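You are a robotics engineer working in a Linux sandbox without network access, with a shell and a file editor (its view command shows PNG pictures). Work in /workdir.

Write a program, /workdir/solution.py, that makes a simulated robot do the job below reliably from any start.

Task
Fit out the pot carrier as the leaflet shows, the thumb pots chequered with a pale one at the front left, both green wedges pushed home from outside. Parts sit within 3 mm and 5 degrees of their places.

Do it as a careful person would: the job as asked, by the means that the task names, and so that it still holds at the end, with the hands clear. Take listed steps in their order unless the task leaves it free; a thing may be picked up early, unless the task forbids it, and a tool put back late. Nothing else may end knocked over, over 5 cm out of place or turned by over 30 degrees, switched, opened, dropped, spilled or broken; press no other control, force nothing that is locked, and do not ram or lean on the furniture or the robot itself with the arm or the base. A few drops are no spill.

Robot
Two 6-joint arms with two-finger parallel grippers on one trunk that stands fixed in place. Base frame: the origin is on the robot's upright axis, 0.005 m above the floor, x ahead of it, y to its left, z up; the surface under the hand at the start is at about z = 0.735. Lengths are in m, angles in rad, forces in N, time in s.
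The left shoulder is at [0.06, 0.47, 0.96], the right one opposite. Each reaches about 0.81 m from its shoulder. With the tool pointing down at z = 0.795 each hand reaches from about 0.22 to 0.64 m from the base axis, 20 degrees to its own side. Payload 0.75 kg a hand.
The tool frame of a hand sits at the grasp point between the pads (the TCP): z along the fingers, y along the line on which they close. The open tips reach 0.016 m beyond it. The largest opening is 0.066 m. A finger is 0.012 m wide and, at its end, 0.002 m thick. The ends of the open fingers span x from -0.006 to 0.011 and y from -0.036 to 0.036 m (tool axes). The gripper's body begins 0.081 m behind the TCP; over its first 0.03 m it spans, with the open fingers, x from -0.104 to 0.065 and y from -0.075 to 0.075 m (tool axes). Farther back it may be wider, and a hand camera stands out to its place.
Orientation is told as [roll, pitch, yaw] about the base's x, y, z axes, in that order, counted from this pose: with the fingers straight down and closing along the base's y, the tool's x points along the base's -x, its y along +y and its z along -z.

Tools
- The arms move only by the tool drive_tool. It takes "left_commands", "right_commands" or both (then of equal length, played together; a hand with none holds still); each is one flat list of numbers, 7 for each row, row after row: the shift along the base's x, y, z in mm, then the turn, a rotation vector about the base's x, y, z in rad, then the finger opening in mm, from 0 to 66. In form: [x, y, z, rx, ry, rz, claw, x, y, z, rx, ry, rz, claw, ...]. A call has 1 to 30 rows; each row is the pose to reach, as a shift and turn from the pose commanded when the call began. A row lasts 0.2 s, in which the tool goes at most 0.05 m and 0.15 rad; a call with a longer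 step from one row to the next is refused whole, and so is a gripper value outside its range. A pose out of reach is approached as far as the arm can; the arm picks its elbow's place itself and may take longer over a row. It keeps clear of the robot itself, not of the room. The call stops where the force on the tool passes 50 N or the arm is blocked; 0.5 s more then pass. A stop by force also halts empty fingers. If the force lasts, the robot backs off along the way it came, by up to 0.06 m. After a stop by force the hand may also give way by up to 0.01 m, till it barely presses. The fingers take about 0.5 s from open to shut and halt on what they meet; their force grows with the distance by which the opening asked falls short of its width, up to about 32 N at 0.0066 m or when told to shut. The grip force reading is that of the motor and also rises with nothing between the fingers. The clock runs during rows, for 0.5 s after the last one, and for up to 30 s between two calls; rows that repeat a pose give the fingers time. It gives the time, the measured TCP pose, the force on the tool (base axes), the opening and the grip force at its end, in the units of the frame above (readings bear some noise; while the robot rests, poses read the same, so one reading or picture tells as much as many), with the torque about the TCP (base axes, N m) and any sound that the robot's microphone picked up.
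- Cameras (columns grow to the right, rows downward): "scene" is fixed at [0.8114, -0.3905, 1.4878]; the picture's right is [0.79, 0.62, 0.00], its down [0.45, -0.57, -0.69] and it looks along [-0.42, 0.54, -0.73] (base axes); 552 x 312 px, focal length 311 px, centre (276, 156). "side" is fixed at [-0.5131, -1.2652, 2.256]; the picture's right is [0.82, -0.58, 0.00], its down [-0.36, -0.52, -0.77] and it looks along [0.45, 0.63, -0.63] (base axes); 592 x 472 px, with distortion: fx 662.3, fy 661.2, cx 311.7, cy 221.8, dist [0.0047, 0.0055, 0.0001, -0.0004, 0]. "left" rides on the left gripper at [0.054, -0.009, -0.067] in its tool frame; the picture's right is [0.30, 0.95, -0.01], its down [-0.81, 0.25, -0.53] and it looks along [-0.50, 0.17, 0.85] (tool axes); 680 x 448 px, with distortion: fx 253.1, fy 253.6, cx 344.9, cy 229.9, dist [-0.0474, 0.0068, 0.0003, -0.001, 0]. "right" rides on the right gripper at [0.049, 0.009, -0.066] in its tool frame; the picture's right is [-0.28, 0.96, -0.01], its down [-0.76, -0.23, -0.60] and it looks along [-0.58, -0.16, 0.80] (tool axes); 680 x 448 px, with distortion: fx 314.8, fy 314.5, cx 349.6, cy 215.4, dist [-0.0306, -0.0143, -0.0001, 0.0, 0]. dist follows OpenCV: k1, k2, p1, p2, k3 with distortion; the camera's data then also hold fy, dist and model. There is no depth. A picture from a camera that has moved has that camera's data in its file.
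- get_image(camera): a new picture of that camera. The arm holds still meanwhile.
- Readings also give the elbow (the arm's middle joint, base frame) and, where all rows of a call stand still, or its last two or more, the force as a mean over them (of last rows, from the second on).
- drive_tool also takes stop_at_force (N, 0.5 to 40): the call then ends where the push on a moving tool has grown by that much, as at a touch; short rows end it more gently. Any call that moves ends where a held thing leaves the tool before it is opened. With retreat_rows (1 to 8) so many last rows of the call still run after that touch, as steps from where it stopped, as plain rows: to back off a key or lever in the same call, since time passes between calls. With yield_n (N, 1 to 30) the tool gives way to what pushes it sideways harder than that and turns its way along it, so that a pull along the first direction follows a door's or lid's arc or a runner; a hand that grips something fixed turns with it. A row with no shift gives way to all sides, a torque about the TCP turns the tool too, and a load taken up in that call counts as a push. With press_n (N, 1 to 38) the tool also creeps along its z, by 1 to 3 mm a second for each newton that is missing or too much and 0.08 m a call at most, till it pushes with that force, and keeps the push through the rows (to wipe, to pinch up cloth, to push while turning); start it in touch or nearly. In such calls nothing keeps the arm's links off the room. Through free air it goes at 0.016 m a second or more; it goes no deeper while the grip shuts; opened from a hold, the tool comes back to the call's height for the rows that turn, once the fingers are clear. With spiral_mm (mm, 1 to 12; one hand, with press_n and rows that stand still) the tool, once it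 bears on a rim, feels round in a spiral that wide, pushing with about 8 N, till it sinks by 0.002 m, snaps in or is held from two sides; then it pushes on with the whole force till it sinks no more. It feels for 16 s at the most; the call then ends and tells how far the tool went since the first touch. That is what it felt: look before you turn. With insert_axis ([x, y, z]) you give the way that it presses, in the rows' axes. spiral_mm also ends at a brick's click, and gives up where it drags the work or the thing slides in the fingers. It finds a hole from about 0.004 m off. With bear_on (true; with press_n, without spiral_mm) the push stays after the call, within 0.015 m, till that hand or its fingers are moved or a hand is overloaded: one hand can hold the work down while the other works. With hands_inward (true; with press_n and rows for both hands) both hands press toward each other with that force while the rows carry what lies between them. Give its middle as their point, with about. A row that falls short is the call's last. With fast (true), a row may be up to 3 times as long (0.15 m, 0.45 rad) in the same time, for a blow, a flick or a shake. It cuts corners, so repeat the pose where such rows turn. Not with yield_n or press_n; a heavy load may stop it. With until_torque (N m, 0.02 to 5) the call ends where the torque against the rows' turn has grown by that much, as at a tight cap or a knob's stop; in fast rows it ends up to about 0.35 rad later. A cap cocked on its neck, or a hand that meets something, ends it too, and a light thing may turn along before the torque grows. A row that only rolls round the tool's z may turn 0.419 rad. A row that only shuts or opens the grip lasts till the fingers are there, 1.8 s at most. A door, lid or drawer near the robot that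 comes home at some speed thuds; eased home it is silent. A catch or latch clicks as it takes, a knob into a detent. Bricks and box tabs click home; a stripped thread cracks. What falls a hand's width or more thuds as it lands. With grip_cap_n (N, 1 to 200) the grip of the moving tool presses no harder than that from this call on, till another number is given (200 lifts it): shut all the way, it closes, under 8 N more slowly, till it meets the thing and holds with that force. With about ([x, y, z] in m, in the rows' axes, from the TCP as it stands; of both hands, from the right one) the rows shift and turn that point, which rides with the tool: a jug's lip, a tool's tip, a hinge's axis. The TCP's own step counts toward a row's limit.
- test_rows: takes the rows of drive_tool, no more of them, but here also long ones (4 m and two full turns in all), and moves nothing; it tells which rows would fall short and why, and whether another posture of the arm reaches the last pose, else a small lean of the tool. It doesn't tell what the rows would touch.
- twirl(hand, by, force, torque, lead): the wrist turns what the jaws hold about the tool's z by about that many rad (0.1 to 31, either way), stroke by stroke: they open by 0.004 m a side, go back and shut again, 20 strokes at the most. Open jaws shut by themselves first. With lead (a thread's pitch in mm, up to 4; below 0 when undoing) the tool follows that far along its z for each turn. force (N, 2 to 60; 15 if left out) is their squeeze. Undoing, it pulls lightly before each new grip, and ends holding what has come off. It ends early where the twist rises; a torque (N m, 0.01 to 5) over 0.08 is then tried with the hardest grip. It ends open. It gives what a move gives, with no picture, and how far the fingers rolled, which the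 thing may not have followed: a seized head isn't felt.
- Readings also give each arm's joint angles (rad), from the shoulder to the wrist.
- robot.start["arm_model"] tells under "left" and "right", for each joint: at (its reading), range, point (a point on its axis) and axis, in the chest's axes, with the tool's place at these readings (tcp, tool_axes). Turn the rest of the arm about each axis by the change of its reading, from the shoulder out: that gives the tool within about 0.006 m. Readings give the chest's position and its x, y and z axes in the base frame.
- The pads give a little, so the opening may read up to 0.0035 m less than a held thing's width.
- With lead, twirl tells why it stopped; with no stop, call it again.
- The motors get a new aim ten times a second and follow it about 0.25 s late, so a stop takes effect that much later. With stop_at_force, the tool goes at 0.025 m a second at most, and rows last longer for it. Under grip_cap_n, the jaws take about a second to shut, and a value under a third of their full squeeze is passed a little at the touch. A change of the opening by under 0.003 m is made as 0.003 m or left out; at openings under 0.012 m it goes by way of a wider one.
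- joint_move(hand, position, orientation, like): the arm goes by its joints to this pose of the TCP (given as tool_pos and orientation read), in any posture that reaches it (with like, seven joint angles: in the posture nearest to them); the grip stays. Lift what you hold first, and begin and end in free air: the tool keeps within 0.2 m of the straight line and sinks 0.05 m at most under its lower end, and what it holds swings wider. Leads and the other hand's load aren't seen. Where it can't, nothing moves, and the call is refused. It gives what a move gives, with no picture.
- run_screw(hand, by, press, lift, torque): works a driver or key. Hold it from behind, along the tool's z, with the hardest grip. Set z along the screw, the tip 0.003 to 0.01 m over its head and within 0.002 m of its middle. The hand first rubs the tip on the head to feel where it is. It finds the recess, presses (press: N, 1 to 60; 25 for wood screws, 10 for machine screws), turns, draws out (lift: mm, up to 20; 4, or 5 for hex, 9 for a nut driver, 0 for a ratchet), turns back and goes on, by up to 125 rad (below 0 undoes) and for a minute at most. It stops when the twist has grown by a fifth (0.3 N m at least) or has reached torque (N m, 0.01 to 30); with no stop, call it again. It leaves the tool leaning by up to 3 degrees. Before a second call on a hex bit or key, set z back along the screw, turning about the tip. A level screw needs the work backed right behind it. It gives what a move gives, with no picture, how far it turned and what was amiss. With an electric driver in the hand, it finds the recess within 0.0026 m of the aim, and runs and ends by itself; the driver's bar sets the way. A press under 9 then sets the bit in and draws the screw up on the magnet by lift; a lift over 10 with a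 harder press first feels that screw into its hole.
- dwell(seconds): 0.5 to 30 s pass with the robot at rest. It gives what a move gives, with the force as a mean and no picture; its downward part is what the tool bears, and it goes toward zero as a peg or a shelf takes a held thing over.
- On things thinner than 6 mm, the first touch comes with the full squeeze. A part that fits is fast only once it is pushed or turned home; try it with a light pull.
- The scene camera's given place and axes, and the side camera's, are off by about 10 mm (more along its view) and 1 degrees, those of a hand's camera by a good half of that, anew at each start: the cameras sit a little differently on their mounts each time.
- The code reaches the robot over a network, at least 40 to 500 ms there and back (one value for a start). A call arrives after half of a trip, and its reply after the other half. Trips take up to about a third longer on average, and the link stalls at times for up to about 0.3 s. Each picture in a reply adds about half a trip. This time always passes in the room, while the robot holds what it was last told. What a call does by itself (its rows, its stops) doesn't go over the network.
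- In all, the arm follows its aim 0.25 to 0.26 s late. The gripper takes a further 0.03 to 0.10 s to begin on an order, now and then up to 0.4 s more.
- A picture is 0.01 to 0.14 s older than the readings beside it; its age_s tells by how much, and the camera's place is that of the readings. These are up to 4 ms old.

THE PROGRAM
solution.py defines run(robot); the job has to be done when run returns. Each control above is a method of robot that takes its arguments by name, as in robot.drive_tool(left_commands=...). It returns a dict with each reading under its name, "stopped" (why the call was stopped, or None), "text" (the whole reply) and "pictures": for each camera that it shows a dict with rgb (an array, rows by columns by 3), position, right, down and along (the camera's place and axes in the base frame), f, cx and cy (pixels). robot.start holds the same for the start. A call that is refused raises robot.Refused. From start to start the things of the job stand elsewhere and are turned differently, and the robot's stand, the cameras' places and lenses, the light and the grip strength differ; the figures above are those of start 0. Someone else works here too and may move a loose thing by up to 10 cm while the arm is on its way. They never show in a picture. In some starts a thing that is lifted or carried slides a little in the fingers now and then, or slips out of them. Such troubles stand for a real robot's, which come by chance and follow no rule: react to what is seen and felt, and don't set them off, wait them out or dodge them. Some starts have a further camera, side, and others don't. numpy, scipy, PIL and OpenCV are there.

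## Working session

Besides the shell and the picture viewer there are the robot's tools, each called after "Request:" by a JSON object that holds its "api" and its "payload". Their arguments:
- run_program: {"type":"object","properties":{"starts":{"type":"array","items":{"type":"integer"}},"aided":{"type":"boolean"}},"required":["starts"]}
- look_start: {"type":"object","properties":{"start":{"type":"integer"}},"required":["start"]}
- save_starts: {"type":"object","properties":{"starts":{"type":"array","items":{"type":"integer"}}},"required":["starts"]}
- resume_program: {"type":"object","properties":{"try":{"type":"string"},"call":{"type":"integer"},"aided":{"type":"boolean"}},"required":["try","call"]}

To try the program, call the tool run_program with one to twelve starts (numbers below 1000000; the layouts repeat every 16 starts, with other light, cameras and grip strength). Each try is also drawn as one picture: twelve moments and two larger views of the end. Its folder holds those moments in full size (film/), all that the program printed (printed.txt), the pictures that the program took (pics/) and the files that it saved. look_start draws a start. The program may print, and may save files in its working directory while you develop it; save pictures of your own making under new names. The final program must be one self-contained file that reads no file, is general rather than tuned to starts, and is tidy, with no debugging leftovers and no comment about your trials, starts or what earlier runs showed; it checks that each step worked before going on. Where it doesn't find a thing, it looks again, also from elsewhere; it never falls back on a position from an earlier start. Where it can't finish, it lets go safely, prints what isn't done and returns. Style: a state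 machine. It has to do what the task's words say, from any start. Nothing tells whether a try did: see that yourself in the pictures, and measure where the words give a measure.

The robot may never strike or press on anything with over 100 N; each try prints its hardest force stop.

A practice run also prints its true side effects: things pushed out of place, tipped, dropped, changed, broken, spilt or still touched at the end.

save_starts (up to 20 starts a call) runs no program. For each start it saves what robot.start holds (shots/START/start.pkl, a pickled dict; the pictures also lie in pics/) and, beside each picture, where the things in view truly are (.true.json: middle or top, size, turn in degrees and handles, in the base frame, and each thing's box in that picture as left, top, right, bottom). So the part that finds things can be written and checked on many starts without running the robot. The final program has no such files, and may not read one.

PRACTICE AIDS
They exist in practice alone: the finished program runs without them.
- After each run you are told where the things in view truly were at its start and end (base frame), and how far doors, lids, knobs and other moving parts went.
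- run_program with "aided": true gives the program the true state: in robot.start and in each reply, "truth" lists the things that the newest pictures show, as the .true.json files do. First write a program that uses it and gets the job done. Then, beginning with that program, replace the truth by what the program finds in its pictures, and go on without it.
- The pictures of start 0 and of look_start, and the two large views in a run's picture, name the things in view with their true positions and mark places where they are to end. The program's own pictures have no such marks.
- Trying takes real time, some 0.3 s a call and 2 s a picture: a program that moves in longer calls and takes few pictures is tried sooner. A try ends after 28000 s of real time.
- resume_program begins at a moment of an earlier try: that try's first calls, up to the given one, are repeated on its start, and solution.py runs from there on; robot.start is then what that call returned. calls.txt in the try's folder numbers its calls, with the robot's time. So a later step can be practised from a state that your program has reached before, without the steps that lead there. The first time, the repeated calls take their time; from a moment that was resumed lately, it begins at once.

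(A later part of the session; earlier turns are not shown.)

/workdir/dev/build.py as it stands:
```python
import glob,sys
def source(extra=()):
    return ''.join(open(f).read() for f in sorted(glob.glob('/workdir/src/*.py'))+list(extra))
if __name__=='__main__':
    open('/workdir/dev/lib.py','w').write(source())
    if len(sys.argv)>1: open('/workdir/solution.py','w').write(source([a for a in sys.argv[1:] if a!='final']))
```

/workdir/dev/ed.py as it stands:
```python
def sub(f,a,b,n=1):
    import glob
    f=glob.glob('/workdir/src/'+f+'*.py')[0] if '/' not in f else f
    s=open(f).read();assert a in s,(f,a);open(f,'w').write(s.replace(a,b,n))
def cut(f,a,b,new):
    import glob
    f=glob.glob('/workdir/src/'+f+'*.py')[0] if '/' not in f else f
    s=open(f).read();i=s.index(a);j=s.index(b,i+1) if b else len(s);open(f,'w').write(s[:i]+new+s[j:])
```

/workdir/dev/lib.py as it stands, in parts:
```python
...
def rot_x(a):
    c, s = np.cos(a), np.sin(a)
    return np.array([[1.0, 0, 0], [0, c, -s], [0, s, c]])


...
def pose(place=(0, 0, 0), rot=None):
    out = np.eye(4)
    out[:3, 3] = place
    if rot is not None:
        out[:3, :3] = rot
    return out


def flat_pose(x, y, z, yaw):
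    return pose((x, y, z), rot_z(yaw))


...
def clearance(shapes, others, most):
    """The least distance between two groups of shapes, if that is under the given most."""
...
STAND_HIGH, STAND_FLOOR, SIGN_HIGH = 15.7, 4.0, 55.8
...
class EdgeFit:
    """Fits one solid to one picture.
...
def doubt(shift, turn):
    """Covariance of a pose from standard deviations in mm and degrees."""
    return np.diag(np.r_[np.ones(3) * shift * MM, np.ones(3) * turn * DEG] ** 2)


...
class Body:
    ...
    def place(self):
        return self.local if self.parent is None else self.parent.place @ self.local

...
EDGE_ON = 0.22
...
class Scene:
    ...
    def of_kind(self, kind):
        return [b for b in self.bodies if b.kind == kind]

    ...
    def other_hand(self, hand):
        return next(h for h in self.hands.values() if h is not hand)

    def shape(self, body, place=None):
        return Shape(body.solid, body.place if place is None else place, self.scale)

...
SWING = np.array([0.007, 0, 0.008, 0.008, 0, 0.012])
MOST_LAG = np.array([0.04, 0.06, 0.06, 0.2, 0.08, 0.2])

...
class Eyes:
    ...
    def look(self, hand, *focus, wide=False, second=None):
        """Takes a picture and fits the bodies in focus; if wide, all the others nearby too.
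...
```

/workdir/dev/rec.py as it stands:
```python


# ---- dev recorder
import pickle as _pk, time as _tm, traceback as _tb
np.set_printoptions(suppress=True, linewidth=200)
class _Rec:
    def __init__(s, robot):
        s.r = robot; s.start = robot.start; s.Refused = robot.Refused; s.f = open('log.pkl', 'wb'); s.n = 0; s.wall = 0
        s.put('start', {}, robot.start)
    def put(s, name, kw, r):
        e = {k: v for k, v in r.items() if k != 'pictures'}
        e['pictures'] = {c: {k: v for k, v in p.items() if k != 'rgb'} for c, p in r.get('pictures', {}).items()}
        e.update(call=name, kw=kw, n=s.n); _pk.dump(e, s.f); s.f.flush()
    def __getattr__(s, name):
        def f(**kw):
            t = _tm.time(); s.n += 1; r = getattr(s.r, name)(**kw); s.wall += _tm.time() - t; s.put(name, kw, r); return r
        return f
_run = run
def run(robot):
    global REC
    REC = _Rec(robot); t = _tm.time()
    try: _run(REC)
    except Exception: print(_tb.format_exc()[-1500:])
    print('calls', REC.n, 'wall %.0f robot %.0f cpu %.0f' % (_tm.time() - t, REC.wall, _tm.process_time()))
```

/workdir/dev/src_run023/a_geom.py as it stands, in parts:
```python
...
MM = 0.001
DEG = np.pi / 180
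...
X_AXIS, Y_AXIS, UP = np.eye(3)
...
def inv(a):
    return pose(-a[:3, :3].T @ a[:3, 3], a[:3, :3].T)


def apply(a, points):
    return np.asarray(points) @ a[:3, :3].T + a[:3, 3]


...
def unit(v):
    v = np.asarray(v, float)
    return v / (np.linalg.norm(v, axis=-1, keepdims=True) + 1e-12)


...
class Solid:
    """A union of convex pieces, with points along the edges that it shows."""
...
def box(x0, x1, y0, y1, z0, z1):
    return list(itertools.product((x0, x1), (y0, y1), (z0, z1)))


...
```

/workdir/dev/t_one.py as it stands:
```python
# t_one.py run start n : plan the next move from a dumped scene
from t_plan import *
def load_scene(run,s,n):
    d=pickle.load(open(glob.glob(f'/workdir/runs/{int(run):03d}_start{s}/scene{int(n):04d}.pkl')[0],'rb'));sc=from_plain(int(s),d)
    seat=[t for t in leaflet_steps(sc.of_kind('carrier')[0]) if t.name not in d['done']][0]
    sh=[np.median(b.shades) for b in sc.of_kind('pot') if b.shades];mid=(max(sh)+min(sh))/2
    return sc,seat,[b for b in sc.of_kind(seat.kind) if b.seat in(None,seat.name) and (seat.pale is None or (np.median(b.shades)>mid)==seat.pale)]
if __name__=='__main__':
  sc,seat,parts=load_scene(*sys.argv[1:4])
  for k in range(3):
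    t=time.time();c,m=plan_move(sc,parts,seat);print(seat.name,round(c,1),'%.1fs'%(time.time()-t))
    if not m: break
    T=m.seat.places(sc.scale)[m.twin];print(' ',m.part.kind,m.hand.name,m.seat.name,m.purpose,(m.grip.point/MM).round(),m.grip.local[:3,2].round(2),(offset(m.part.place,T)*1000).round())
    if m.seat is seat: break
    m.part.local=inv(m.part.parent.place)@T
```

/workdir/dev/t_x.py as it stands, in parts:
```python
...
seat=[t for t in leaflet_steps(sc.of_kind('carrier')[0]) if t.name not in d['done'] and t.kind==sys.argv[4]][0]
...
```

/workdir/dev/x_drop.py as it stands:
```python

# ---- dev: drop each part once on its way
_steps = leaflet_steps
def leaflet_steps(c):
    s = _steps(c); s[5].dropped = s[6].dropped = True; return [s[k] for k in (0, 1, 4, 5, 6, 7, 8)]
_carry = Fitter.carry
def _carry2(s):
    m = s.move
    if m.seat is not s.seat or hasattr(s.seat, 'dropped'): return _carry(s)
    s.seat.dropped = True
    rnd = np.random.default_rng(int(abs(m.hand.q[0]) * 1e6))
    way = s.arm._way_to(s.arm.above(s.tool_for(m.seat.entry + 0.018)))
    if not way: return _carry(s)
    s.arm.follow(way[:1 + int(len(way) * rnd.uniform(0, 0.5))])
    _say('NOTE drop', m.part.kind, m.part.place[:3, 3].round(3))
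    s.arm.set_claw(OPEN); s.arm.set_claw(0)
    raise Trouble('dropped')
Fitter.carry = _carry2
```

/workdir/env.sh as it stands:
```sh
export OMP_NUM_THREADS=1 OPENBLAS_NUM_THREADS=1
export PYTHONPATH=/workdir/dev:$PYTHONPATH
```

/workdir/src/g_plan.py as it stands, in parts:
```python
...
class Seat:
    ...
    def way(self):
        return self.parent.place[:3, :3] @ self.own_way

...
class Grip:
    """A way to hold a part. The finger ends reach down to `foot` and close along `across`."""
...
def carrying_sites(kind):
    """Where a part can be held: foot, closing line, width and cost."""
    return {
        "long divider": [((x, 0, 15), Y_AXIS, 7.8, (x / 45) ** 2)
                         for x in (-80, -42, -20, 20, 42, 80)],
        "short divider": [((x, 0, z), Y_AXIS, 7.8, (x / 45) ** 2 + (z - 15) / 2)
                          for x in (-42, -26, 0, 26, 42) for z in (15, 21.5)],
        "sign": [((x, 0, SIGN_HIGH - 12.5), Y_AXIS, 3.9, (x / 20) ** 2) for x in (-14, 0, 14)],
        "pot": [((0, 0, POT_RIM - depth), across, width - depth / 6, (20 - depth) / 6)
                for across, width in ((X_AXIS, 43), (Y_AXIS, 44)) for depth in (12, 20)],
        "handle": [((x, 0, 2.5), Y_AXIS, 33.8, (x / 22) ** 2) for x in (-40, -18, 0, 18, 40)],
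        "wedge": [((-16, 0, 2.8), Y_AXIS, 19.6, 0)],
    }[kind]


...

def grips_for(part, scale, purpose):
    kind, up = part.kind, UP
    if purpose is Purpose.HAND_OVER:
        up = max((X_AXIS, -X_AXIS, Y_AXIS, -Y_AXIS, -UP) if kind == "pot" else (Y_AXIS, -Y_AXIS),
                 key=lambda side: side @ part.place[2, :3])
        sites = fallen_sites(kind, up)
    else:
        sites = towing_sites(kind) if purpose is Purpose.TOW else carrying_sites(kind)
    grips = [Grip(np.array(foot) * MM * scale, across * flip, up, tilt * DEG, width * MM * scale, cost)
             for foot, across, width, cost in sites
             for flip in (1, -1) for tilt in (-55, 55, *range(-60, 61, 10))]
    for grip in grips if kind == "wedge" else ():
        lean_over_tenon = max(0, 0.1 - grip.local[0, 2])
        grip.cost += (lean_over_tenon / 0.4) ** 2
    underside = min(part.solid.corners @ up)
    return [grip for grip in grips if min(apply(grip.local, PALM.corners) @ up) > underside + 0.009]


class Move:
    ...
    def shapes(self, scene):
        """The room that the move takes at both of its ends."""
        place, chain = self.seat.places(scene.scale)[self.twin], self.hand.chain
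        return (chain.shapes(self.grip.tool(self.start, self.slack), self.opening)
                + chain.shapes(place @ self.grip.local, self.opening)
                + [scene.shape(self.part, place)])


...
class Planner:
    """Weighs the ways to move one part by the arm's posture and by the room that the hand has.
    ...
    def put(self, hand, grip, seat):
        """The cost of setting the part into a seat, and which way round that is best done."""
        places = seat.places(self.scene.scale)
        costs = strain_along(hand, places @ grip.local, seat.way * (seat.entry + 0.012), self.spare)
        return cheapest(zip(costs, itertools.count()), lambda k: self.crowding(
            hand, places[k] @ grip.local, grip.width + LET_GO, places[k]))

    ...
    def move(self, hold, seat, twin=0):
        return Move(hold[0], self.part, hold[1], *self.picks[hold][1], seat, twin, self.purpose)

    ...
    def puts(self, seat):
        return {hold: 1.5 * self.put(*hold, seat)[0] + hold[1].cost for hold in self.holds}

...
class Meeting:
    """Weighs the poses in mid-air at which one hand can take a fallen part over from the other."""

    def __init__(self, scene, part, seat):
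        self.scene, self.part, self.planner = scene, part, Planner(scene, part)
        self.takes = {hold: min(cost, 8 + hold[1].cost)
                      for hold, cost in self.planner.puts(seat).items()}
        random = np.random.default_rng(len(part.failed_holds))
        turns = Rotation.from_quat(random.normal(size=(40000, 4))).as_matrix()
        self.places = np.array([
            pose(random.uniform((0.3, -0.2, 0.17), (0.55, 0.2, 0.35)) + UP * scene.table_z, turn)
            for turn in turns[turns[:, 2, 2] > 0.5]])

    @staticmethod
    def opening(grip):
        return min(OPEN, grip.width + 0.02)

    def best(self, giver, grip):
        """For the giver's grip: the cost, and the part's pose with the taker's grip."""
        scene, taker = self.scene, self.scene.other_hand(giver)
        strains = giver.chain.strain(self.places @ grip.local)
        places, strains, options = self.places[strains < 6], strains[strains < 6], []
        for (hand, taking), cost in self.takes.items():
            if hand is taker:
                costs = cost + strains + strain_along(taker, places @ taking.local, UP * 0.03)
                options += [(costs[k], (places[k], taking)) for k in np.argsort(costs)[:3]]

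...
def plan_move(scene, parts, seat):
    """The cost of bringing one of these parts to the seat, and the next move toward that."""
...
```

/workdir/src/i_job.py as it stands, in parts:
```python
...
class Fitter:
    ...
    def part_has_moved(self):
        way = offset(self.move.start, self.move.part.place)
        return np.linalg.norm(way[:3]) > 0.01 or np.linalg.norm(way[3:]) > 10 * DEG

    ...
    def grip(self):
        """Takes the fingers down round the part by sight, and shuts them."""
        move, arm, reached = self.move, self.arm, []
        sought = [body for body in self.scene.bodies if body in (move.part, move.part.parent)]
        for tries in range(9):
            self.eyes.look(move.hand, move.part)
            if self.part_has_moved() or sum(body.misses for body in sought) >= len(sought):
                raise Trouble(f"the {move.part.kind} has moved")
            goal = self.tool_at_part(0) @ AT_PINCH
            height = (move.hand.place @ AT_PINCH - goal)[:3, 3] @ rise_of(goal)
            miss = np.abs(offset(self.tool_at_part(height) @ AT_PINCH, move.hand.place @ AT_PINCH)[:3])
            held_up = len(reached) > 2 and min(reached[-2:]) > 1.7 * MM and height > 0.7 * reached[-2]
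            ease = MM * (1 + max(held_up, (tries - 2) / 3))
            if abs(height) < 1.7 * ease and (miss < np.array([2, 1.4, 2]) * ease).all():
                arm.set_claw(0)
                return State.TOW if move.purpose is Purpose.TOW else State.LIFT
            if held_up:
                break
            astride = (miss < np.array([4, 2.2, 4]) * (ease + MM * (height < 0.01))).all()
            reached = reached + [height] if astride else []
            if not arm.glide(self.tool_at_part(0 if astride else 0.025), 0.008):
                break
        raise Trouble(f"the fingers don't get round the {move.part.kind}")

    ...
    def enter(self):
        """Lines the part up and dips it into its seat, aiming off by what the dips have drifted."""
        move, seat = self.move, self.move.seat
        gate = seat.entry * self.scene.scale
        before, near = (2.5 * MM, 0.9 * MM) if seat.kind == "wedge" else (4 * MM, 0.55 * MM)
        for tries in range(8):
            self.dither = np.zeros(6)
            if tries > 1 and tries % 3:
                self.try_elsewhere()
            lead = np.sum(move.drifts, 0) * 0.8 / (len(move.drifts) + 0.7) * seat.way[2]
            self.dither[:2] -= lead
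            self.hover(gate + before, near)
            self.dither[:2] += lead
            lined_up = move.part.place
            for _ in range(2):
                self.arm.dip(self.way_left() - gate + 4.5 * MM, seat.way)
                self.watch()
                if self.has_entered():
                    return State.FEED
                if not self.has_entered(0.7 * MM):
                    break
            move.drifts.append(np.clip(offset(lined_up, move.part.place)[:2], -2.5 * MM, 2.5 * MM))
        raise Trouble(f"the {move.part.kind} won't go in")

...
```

```bash
cd /workdir; sed -n '/^class Scene/,$p' src/d_world.py; sed -n '/def look(/,/^    def [a-km-z]/p' src/h_eyes.py; sed -n 8,17p src/b_parts.py
```

```text
class Scene:
    """A Kalman filter over the parts' poses, their common scale and the arms' errors."""

    def __init__(self, start):
        self.spread = np.zeros((0, 0))
        self.scale, self.scale_slot = 0.965, self.grow(np.eye(1) * 0.03 ** 2)
        self.hands = {name: Hand(start, name, self) for name in HANDS}
        self.table = Body("table", None, pose((0, 0, 0.74)), self.grow(doubt((0, 0, 8), 0)))
        self.own_width = self.hands["left"].chain.shoulder[1] + 0.1
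        self.ground = Ground(self.own_width)
        self.trunk = Shape(TRUNK, pose(start["chest position"]))
        self.bodies = []
        self.spare_slots = []

    @property
    def table_z(self):
        return self.table.local[2, 3]

    def grow(self, spread):
        old, more = len(self.spread), len(spread)
        self.spread = np.pad(self.spread, (0, more))
        self.spread[old:, old:] = spread
        return slice(old, old + more)

    def _fade(self, slots, keep, fresh):
        self.spread[slots] *= keep
        self.spread[:, slots] *= keep
        self.spread[slots, slots] += (1 - keep ** 2) * fresh

    def of_kind(self, kind):
        return [b for b in self.bodies if b.kind == kind]

    def missing(self, kind):
        return COUNTS[kind] - len(self.of_kind(kind))

    def held_by(self, hand):
        return next((b for b in self.bodies if b.parent is hand), None)

    def other_hand(self, hand):
        return next(h for h in self.hands.values() if h is not hand)

    def shape(self, body, place=None):
        return Shape(body.solid, body.place if place is None else place, self.scale)

    def shapes(self, but=()):
        return [self.shape(b) for b in self.bodies if b not in but]

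    def add(self, kind, place, spread, parent=None):
        slots = self.spare_slots.pop() if self.spare_slots else self.grow(spread)
        self.bodies.append(Body(kind, None, place, slots))
        self.put(self.bodies[-1], parent or self.table, place, spread)
        return self.bodies[-1]

    def remove(self, body):
        if body in self.bodies:
            self.bodies.remove(body)
            self.spare_slots.append(body.slots)

    def put(self, body, parent, place, spread):
        """The body now goes with this parent, at about this pose."""
        body.parent, body.local, body.misses = parent, inv(parent.place) @ place, 0
        self._fade(body.slots, 0, spread)

    def loosen(self, body, spread):
        self.spread[body.slots, body.slots] += spread

    def turn(self, body, by):
        """Gives a body other axes, where its shape lets it be taken either way."""
        carry = adjoint(inv(by))
        body.local = body.local @ by
        self.spread[body.slots] = carry @ self.spread[body.slots]
        self.spread[:, body.slots] = self.spread[:, body.slots] @ carry.T

    def set_reading(self, hand, read):
        way = offset(hand.read, read)
        gone = np.linalg.norm(way[:3]) / 0.4 + np.linalg.norm(way[3:]) / 1.5
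        slow, quick = np.exp(-gone), np.exp(-20 * gone)
        self._fade(hand.drift_slots, slow, hand.DRIFT)
        self._fade(hand.noise_slots, quick, hand.NOISE)
        hand.drift, hand.noise = hand.drift * slow, hand.noise * quick
        hand.read, hand.q = read, hand.chain.joints(read)
        hand.place = hand.true_pose(read)

    def _rows(self, body, other):
        """How the state moves the body, in its own axes, against the other."""
        size = len(self.spread)
        rows = np.zeros((7, size))
        rows[:6] = adjoint(inv(body.place)) @ (body.motion(size) - other.motion(size))
        rows[6, self.scale_slot] = body.kind in SOLIDS
        return rows

    def doubt_between(self, body, other):
        rows = self._rows(body, other)
        return rows @ self.spread @ rows.T

    def absorb(self, body, camera, fit):
        rows = self._rows(body, camera)
        shared = self.spread @ rows.T
        gain = shared @ np.linalg.inv(np.eye(7) + fit.information @ (rows @ shared + MODEL_DOUBT))
        change = gain @ fit.pull
        self.spread -= gain @ fit.information @ shared.T
        self.spread = (self.spread + self.spread.T) / 2
        self.scale += change[self.scale_slot][0]
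        for thing in [self.table, *self.hands.values(), *self.bodies]:
            thing.correct(change)

    def take_in(self, hand, data):
        """Makes a Picture of a camera's data; these also tell where the arm reads itself."""
        self.set_reading(hand, told_camera(data) @ inv(hand.told_mount))
        picture = Picture(data, hand.table_hue)
        picture.hand, picture.read, picture.gap = hand, hand.read, hand.gap
        picture.camera, picture.other_arm = hand.camera.place, self.other_hand(hand).shapes()
        return picture

    def screens(self, picture, but=()):
        """What may hide things in a picture, in the camera's axes, each with a margin."""
        back = inv(picture.camera)
        fingers = finger_shapes(inv(picture.hand.camera.local), picture.gap)
        arm = zip(picture.other_arm, (1.5 * MM, 1.5 * MM, 4 * MM, 10 * MM))
        return ([(finger, 0.6 * MM) for finger in fingers]
                + [(Shape(s.solid, back @ s.place), margin) for s, margin in arm]
                + [(self.shape(b, back @ b.place), 0.0) for b in self.bodies if b not in but])

    @contextlib.contextmanager
    def looking_back(self):
        """For work on earlier pictures; the hands' readings are put back afterwards."""
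        readings = {hand: hand.read for hand in self.hands.values()}
        yield
        for hand, read in readings.items():
            self.set_reading(hand, read)

    @contextlib.contextmanager
    def supposing(self, body, place):
        local, body.local = body.local, inv(body.parent.place) @ place
        yield
        body.local = local

    def recall(self, picture):
        """Goes back to the posture in which a picture was taken."""
        self.set_reading(picture.hand, picture.read)
        picture.camera = picture.hand.camera.place

    def edge_fit(self, picture, kind, place, but=(), usable=None):
        """Seen edge on, the sign's faces act as mirrors, and only its top can be told."""
        if kind == "sign" and abs(unit((picture.camera - place)[:3, 3]) @ place[:3, 1]) < EDGE_ON:
            kind = "sign's top"
        return EdgeFit(picture, SOLIDS[kind], inv(picture.camera) @ place, self.scale,
                       self.screens(picture, but), usable)

    def see_fingers(self, picture):
        """Finds how the camera sits on its hand from the fingers in its picture."""
        hand = picture.hand
        solid = finger_ends(hand.gap)
        fingers = self.add("fingers", hand.place, doubt(0.15, 0.15), hand)
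        fit = EdgeFit(picture, solid, inv(hand.camera.local), 1.0,
                      usable=solid.points[:, 2] > solid.low[2] + 0.5 * MM)
        fit.solve(self.doubt_between(fingers, hand.camera))
        if fit.share > 0.45:
            self.absorb(fingers, hand.camera, fit)
        self.remove(fingers)
        picture.camera = hand.camera.place
        return fit

    def _fit(self, picture, body, step=np.zeros(7), more=0.0):
        fit = self.edge_fit(picture, body.kind, nudged(body.place, step[:6]), [body])
        return fit.solve(self.doubt_between(body, picture.hand.camera) + more)

    def _fit_as_moved(self, body, more, least):
        """A fit at another pose that all the pictures bear out clearly better, or None."""
        best, most = None, worth(body.fits) + 0.04
        for picture in (fit.picture for fit in body.fits):
            moved = self._fit(picture, body, more=more)
            if moved.share > least + 0.08 + 10 / moved.count:
                left = 4 * np.linalg.inv(moved.information + moved.stiffness)
                fits = [moved] + [self._fit(fit.picture, body, moved.step, left)
                                  for fit in body.fits if fit.picture is not picture]
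                value = (worth(fits) - 10 / sum(fit.count for fit in fits)
                         - 0.006 * moved.step @ moved.stiffness @ moved.step)
                if value > most:
                    best, most = moved, value
        return best

    def see(self, pictures, body, more=None, least=0.55):
        """Fits a known body: True if it is there, False if not, None if it can't be told.

        With more, a covariance, it is also sought as if it had been moved by about that much.
        """
        body.fits = [fit for fit in (self._fit(p, body) for p in pictures) if fit.count >= 25]
        if not body.fits:
            return None
        fits = body.fits
        if more is not None and min(fit.share for fit in fits) < 0.96:
            moved = self._fit_as_moved(body, np.pad(more, (0, 1)), least)
            if moved:
                self.loosen(body, more)
                fits[:] = [moved] + [fit for fit in fits if fit.picture is not moved.picture]
        fresh = True
        for k, picture in enumerate([fit.picture for fit in fits]):
            fits[k] = fits[k] if fresh else self._fit(picture, body)
            if fits[k].share > least + 5 / (fits[k].count + 1):
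                self.absorb(body, picture.hand.camera, fits[k])
                body.sightings, fresh = body.sightings + 1, False
                for each in pictures:
                    each.camera = each.hand.camera.place
        return bool(not fresh and mean_of(fits, lambda fit: fit.share, 0) > least)

    def study_pot(self, picture, pot):
        """Notes how pale a pot is, and whether it fits better a quarter turn round."""
        as_is, turned = (self.edge_fit(picture, "pot", pot.place @ by, [pot]).solve(SETTLING)
                         for by in (np.eye(4), QUARTER_TURN))
        if as_is.share > 0.6 and as_is.count > 60:
            within = (pot.solid.points - pot.solid.outward * 2 * MM)[as_is.chosen]
            pot.shades.append(picture.paleness(apply(pot.place, within * self.scale)))
            pot.keyhole_vote += as_is.count * (as_is.snug - turned.snug)
            if pot.keyhole_vote < 0:
                self.turn(pot, QUARTER_TURN)
                pot.keyhole_vote *= -1
    def look(self, hand, *focus, wide=False, second=None):
        """Takes a picture and fits the bodies in focus; if wide, all the others nearby too.

        A second hand adds its picture of the same moment.
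        """
        scene, pictures = self.scene, [self.arms[h].snap() for h in (hand, second) if h]
        bases = [body.parent for body in focus if body.parent in scene.bodies]
        focus = list(dict.fromkeys([*bases, *focus]))
        near = [body for body in scene.bodies if wide and body not in focus
                and np.linalg.norm((body.place - pictures[0].camera)[:3, 3]) < 0.42]
        for body in scene.bodies:
            body.fits = []
        for body in sorted(focus + near, key=lambda body: body.kind != "carrier"):
            body.seen = scene.see(pictures, body, jolt(body) if body in focus else None)
            if body.seen is False:
                body.seen = scene.see(pictures, body, jolt(body) * (6 if body in focus else 1))
            if body.seen:
                body.misses = 0
            elif sum(fit.count for fit in body.fits) > 80:
                body.misses += 1
        if wide:
            self.map_ground(pictures)
        return pictures[0]

    def map_ground(self, pictures):
POST_IN, POST_OUT = 129.5, 139.3
SHOULDER_TOP, TENON_TOP = 124.8, 156.5
HANDLE_THICK = 11.8
DIVIDER_HIGH, NOTCH = 29.5, 14.3
POT_RIM, POT_HIGH, POT_WALL, POT_TAPER = 61.35, 67.6, 3.73, 0.083
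WEDGE_NECK = -5.8
SIGN_SLOT = -70.25
STAND_HIGH, STAND_FLOOR, SIGN_HIGH = 15.7, 4.0, 55.8
```

```bash
cd /workdir && . env.sh && grep -n "EDGE_ON\|^FLOOR\|RIM.*=" src/*.py | head; sed -n '/^def jolt/,/^def [a-ik-z]/p' src/d_world.py; cat dev/ed.py; cat dev/t_x.py
```

```text
src/b_parts.py:6:FLOOR = 7.8
src/b_parts.py:7:RIM = 39.3
src/b_parts.py:12:POT_RIM, POT_HIGH, POT_WALL, POT_TAPER = 61.35, 67.6, 3.73, 0.083
src/d_world.py:122:EDGE_ON = 0.22
src/d_world.py:278:        if kind == "sign" and abs(unit((picture.camera - place)[:3, 3]) @ place[:3, 1]) < EDGE_ON:
src/g_plan.py:15:        self.entry = max(self.gates, default=(RIM - FLOOR) * MM * (parent.kind == "carrier"))
def sub(f,a,b,n=1):
    import glob
    f=glob.glob('/workdir/src/'+f+'*.py')[0] if '/' not in f else f
    s=open(f).read();assert a in s,(f,a);open(f,'w').write(s.replace(a,b,n))
def cut(f,a,b,new):
    import glob
    f=glob.glob('/workdir/src/'+f+'*.py')[0] if '/' not in f else f
    s=open(f).read();i=s.index(a);j=s.index(b,i+1) if b else len(s);open(f,'w').write(s[:i]+new+s[j:])
from t_one import *
run,s,n=sys.argv[1:4]
d=pickle.load(open(glob.glob(f'/workdir/runs/{int(run):03d}_start{s}/scene{int(n):04d}.pkl')[0],'rb'));sc=from_plain(int(s),d)
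seat=[t for t in leaflet_steps(sc.of_kind('carrier')[0]) if t.name not in d['done'] and t.kind==sys.argv[4]][0]
for p in sc.of_kind(seat.kind):
  if p.seat is None and (has_fallen(p) or p.kind!='pot'):
    o='%s %s %s %s'%(s,p.kind,p.place[:3,3].round(3),p.place[2,:3].round(2))+' yaw %.0f'%(yaw_of(p.place)/DEG)
    t=time.time();c,m=plan_move(sc,[p],seat);print(o,round(c,1),m and (m.part.kind,m.hand.name,m.purpose.name),'%.0fs'%(time.time()-t),'picks',len(Planner(sc,p,(),Purpose.HAND_OVER if has_fallen(p) else Purpose.CARRY).picks),'wall',sc.ground.wall.round(2))
```

```bash
cd /workdir && . env.sh && grep -n -A22 "^def jolt" src/*.py | cut -d- -f3- | head -50; sed -n 84,100p src/b_parts.py; sed -n 1,40p dev/t_plan.py
```

```text
src/h_eyes.py:19:def jolt(body):
    """How far a body may have moved since it was last seen, given what holds it."""
    if body.askew:
        half, to_middle = (body.solid.high - body.solid.low) / 2, adjoint(pose(body.solid.middle))
        levers = np.sqrt(half @ half - half ** 2)
        return to_middle @ doubt(3, 3 * MM / levers / DEG) @ to_middle.T
    if isinstance(body.parent, Hand):
        return about_pinch(body, doubt((3, 0.05, 3), (0.1, 4, 0.1)) if body.kind in SLATS
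                           else doubt((3, 0.3, 3), (2, 4, 2)))
    if body.kind == "carrier":
        return doubt((3, 3, 0.05), (0.02, 0.02, 1.2))
    if body.kind == "stand":
        return doubt(0.5, 0.1)
    if body.parent.kind == "stand":
        return doubt((0.7, 0.5, 0.4), (0.3, 0.3, 0.5))
    if body.parent.kind == "carrier":
        return SEATED_PLAY[body.kind]
    return in_own_axes(doubt((5, 5, 0.3), (0.15, 0.15, min(8, 0.25 / body.solid.radius))), body.place)


class Eyes:
    """Takes the hand cameras to where they can see, and keeps the scene up to date."""

STAND = box(-47.5, 47.5, -12, 12, 0, STAND_HIGH)
SIGN = np.array(box(-30, 30, -1.95, 1.95, 0, SIGN_HIGH))
SOLIDS = {
    "carrier": carrier_solid(),
    "long divider": long_divider_solid(),
    "short divider": short_divider_solid(),
    "sign": Solid([SIGN], 0.7, outline_only=True),
    "sign's top": Solid([box(-30, 30, -1.95, 1.95, SIGN_HIGH - 0.2, SIGN_HIGH)], 0.7, outline_only=True),
    "stand": Solid([STAND], outline_only=True),
    "sign in stand": Solid([STAND, SIGN + UP * STAND_FLOOR], outline_only=True),
    "pot": pot_solid(),
    "handle": handle_solid(),
    "wedge": wedge_solid(),
}
COUNTS = {"handle": 1, "long divider": 1, "pot": 8, "short divider": 3, "sign": 1, "wedge": 2}


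from tr import *
import os
Body.failed_holds=[]
def from_plain(s,d):
    sc=Scene(pickle.load(open(f'/workdir/shots/{s%16}/start.pkl','rb')));sc.scale=d['scale'];sc.table.local=d['table'];g=sc.ground;g.height=d['ground']['height'].astype(float);g.wall=d['ground']['wall'];g.seen_past=d['ground']['seen_past']
    for k,T,par,sh,seat in d['bodies']: b=sc.add(k,T,doubt(1,1),sc.of_kind(par)[0] if sc.of_kind(par) else None);b.shades=sh;b.seat=seat
    for n,h in d['hands'].items(): H=sc.hands[n];H.errors=h['errors'];H.gap=h['gap'];H.camera.local=h['mount'];H.table_hue=h['hue'];sc.set_reading(H,h['read'])
    return sc
def scene_for(s):
    if os.path.exists(f'/workdir/scenes/plain{s}.pkl'): return from_plain(s,pickle.load(open(f'/workdir/scenes/plain{s}.pkl','rb')))
    sc=Scene(pickle.load(open(f'/workdir/shots/{s}/start.pkl','rb')))
    if os.path.exists(f'/workdir/scenes/scene{s}.pkl'):
        H=sc.hands;sc=pickle.load(open(f'/workdir/scenes/scene{s}.pkl','rb'));sc.trunk=Shape(TRUNK,pose((0,0,.96)));sc.ground.find_wall()
        for n in H: sc.hands[n].chain=H[n].chain
        for b in sc.bodies: sc.ground.account_for(sc.shape(b),.02*(b.kind in SLATS))
        return sc
    TL,sc.scale=truth(s);sc.table.local[2,3]=[t for t in TL if t[0]=='carrier'][0][1][2,3]
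    for k,T,n in TL:
        if T[2,3]<sc.table_z+.002: T[2,3]=sc.table_z
        sc.add(k,T,doubt(1,1)).shades=[float(n[0]=='p')]
    g=sc.ground;g.wall[3]=-.64;g.height[(g.spots[...,0]>.2)&(g.spots[...,1]<.64)&(g.spots[...,1]>-.3)]=0
    return sc
if __name__=='__main__':
  for s in map(int,sys.argv[1:]):
    sc=scene_for(s);C=sc.of_kind('carrier')[0];t=time.time();o='';sh=[np.median(b.shades) for b in sc.of_kind('pot')];mid=(max(sh)+min(sh))/2
    for seat in leaflet_steps(C):
        parts=[b for b in sc.of_kind(seat.kind) if b.parent is not C and (seat.pale is None or seat.pale==(np.median(b.shades)>mid))]
        o+=' '+seat.kind[:2]+':'
        if not parts: parts=[sc.add(seat.kind,flat_pose(.26,.3,sc.table_z,0),doubt(1,1))];o+='?'
        for k in range(5):
            c,m=plan_move(sc,parts,seat)
            if m is None: o+='NONE(%d)'%len(Planner(sc,parts[0]).picks);sc.put(parts[0],C,seat.places(sc.scale)[0],doubt(1,1));break
            o+='%s%s%.0f/%.0f%s'%('' if m.part in parts else '*',m.hand.name[0].upper(),c,np.arccos(-m.grip.local[2,2])/DEG*(np.sign(m.grip.local[0,2]) if seat.kind=='wedge' else 1),'s%.0f'%abs(m.slack/DEG) if m.slack else '')
            if m.part.kind in SLATS and m.part.place[1,3]<.41: sc.ground.account_for(sc.shape(m.part),0)
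            if m.seat.kind=='carrier': o+=str(((m.seat.places(sc.scale)[0]-C.place)[:2,3]*100).round())
            sc.put(C if m.seat.kind=='carrier' else m.part,m.seat.parent,m.seat.places(sc.scale)[m.twin],doubt(1,1))
            if m.seat is seat: break
            o+='>'
    print('#',s,'%.0fs'%(time.time()-t),o.replace('po:',''),flush=True)
```

```bash
cd /workdir && . env.sh && cp -r src dev/src_run024 && python3 - <<'E'
from ed import *
sub('f_','MOST_LAG = np.array([0.04, 0.06, 0.06, 0.2, 0.08, 0.2])','MOST_LAG = np.array([0.04, 0.075, 0.13, 0.2, 0.14, 0.2])')
sub('g_','SIGN_HIGH - 12.5','SIGN_HIGH - 17.5')
sub('b_','''    "stand": Solid(''','''    "sign's side": Solid([box(29.8, 30, -1.95, 1.95, 0, SIGN_HIGH)], 0.7, outline_only=True),
    "stand": Solid(''')
cut('d_','''        """Seen edge on, the sign's''','''        return EdgeFit(''','''        """Seen edge on, the sign's faces act as mirrors, and only its near edge can be told."""
        eye = apply(inv(place), picture.camera[:3, 3])
        if kind == "sign" and abs(unit(eye)[1]) < EDGE_ON:
            kind = "sign's top" if eye[2] - SIGN_HIGH * MM > eye[0] / 3 else "sign's side"
''')
sub('g_','''def grips_for(part, scale, purpose):
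    kind, up = part.kind, UP
''','''def grips_at(sites, up, scale):
    return [Grip(np.array(foot) * MM * scale, across * flip, up, tilt * DEG, width * MM * scale, cost)
            for foot, across, width, cost in sites
            for flip in (1, -1) for tilt in (-55, 55, *range(-60, 61, 10))]


def grips_for(part, scale, purpose):
    kind, up = part.kind, UP
''')
cut('g_','''    grips = [Grip(np.array(foot)''','''    for grip in grips if kind''','''    grips = grips_at(sites, up, scale)
''')
cut('g_','''    """Weighs the poses in mid-air''','''        random = np.random''','''    """Weighs the poses in mid-air at which one hand can take a fallen part over from the other.

    A taker that can't seat the part stands it on the table. The sign can't stand, so it is then
    taken by its side and handed back.
    """

    def __init__(self, scene, part, seat):
        self.scene, self.part, self.planner = scene, part, Planner(scene, part)
        self.takes = self.planner.puts(seat)
        if part.kind == "sign":
            sideways = grips_at([((13, 0, 14), Y_AXIS, 3.9, 0)], X_AXIS, scene.scale)
            stopgaps = list(itertools.product(scene.hands.values(), sideways))
            detour = 8 + min(self.takes.values())
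        else:
            stopgaps, detour = self.planner.holds, 8
        for hold in stopgaps:
            self.takes[hold] = min(self.takes.get(hold, np.inf), detour + hold[1].cost)
''')
sub('i_','''            self.eyes.look(move.hand, move.part)
            if self.part_has_moved() or''','''            self.eyes.look(move.hand, move.part, second=self.giving and self.giving.hand)
            if self.part_has_moved() or''')
sub('i_','''np.sum(move.drifts, 0) * 0.8 / (len(move.drifts) + 0.7) * seat.way[2]''','''np.sum(move.drifts, 0) / (len(move.drifts) + 1) * seat.way[2]''')
sub('i_','''[:2], -2.5 * MM, 2.5 * MM))''','''[:2], -3.5 * MM, 3.5 * MM))''')
E
python3 dev/build.py; ls runs/024_start98/*.pkl runs/024_start99/*.pkl | tr '\n' ' '; grep -n "^def apply" -A4 src/a_geom.py;  cd dev; python3 t_x.py 24 98 430 sign; python3 t_x.py 24 99 376 sign
```

```text
runs/024_start98/log.pkl runs/024_start98/scene0022.pkl runs/024_start98/scene0066.pkl runs/024_start98/scene0132.pkl runs/024_start98/scene0150.pkl runs/024_start98/scene0220.pkl runs/024_start98/scene0287.pkl runs/024_start98/scene0319.pkl runs/024_start98/scene0417.pkl runs/024_start98/scene0422.pkl runs/024_start98/scene0430.pkl runs/024_start98/scene0461.pkl runs/024_start98/scene0462.pkl runs/024_start98/scene0463.pkl runs/024_start98/scene0464.pkl runs/024_start98/scene0465.pkl runs/024_start98/scene0470.pkl runs/024_start98/scene0480.pkl runs/024_start98/snaps.pkl runs/024_start99/log.pkl runs/024_start99/scene0022.pkl runs/024_start99/scene0065.pkl runs/024_start99/scene0124.pkl runs/024_start99/scene0148.pkl runs/024_start99/scene0159.pkl runs/024_start99/scene0167.pkl runs/024_start99/scene0177.pkl runs/024_start99/scene0178.pkl runs/024_start99/scene0187.pkl runs/024_start99/scene0229.pkl runs/024_start99/scene0287.pkl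 runs/024_start99/scene0337.pkl runs/024_start99/scene0357.pkl runs/024_start99/scene0365.pkl runs/024_start99/scene0367.pkl runs/024_start99/scene0376.pkl runs/024_start99/scene0393.pkl runs/024_start99/scene0408.pkl runs/024_start99/scene0427.pkl runs/024_start99/scene0428.pkl runs/024_start99/scene0429.pkl runs/024_start99/scene0430.pkl runs/024_start99/scene0431.pkl runs/024_start99/scene0436.pkl runs/024_start99/scene0444.pkl runs/024_start99/snaps.pkl 75:def apply(a, points):
76-    return np.asarray(points) @ a[:3, :3].T + a[:3, 3]
77-
78-
79-def shifted(a, by):
98 sign [0.367 0.485 0.748] [ 0.01  1.   -0.02] yaw -146 4.6 ('sign', 'left', 'HAND_OVER') 4s picks 169 wall [ 0.12  0.99  0.   -0.74]
99 sign [0.34  0.386 0.737] [-0.06  0.98  0.18] yaw -34 6.5 ('sign', 'left', 'HAND_OVER') 5s picks 157 wall [ 0.11  0.99  0.   -0.71]
```

```bash
cd /workdir/dev && . ../env.sh && cat > t_sign3.py <<'E'
from t_one import *
import re
rnd=np.random.default_rng(int(sys.argv[1]))
for run,s in [(23,k) for k in range(88,96)]+[(24,k) for k in range(96,104)]:
    if s%2!=int(sys.argv[1])%2: continue
    n=[l.split()[0] for l in open(glob.glob(f'/workdir/runs/{run:03d}_start{s}/trace.txt')[0]) if 'PICK sign' in l][0]
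    o=str(s)
    for k in range(2):
        sc,seat,parts=load_scene(run,s,n);p=parts[0];C=sc.of_kind('carrier')[0];a=p.place[:2,3].copy()
        for _ in range(200):
            xy=a+(C.place[:2,3]-a)*rnd.uniform(0,.8)+rnd.normal(0,.03,2)
            T=flat_pose(*xy,sc.table_z+.0019,rnd.uniform(0,6.3))@pose((0,.027,0),rot_x(np.pi/2))
            if clearance([sc.shape(p,T)],sc.shapes([p]),.01)>0: break
        sc.put(p,sc.table,T,doubt(1,1));c,m=plan_move(sc,[p],seat)
        if not m or m.part is not p: o+=' | %s'%(m and m.part.kind);continue
        hand,grip=m.hand,m.grip;o+=' | %.1f %s'%(c,hand.name[0])
        for j in range(4):
            sc.put(p,hand,p.place,doubt(1,1));c,mt=Meeting(sc,p,seat).best(hand,grip)
            if not mt: o+=' NOMEET';break
            hand,grip=sc.other_hand(hand),mt[1];o+=' >%s(%.0f,%.0f)%.1f'%(hand.name[0],grip.point[0]/MM,grip.point[2]/MM,c)
            c,tw=Planner(sc,p).put(hand,grip,seat)
            if tw is not None: o+=' put%.1f'%c;break
    print(o,flush=True)
E
(python3 t_sign3.py 0 > /tmp/a.txt 2>&1 &) ; python3 t_sign3.py 1; sleep 20; cat /tmp/a.txt
```

```text
89 | 2.8 l >r(0,42)4.5 put1.5 | 2.5 l >r(0,42)3.9 put1.5
91 | 6.3 l >r(19,14)8.5 >l(0,42)0.0 put0.0 | 4.5 l >r(18,14)8.1 >l(0,42)0.0 put0.0
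93 | 5.1 l >r(18,14)8.4 >l(0,41)0.0 put0.0 | 4.6 l >r(-14,44)8.2 put4.7
95 | 2.4 l >r(13,42)3.3 put1.5 | 3.4 l >r(-13,42)3.1 put1.5
97 | 4.1 l >r(16,13)8.0 >l(0,41)0.0 put0.0 | 4.4 l >r(18,13)8.4 >l(0,41)0.0 put0.0
99 | 4.6 l >r(18,14)8.6 >l(0,44)0.5 put0.2 | 4.5 l >r(17,14)8.5 >l(0,44)0.5 put0.2
101 | 4.4 l >r(14,45)7.4 put4.0 | 5.8 l >r(17,14)8.0 >l(0,42)0.0 put0.0
103 | 4.4 l >r(18,13)8.5 >l(0,39)0.0 put0.0 | 4.3 l >r(16,13)8.0 >l(0,39)0.0 put0.0
88 | 2.6 l >r(14,44)4.7 put2.3 | 2.6 l >r(14,44)4.7 put2.3
90 | 4.5 l >r(-14,44)4.8 put2.4 | 2.6 l >r(-14,44)4.9 put2.4
92 | 5.5 l >r(18,14)8.3 >l(0,42)0.0 put0.0 | 4.1 l >r(17,14)8.0 >l(0,42)0.0 put0.0
94 | 4.2 l >r(17,14)8.0 >l(0,41)0.0 put0.0 | 4.1 l >r(17,14)8.0 >l(0,41)0.0 put0.0
96 | 2.7 l >r(-14,44)4.5 put2.2 | 3.7 l >r(-14,44)4.5 put2.2
98 | 4.3 l >r(17,14)8.0 >l(0,42)0.0 put0.0 | 5.1 l >r(18,14)8.3 >l(0,42)0.0 put0.0
100 | 4.3 l >r(18,13)8.4 >l(0,41)0.0 put0.0 | 4.2 l >r(16,13)8.0 >l(0,41)0.0 put0.0
102 | 5.9 l >r(18,13)9.0 >l(0,41)0.1 put0.1 | 4.2 l >r(16,13)8.1 >l(0,41)0.1 put0.1
```

```bash
cd /workdir && . env.sh && sed 's/return \[s\[k\] for k in (0, 1, 4, 5, 6, 7, 8)\]/return [s[4]]/' dev/x_drop.py > dev/x_dropsign.py && python3 dev/build.py dev/hooks.py dev/x_dropsign.py dev/rec.py && python3 -c "import ast;ast.parse(open('solution.py').read())"
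```

```text
(no output)
```

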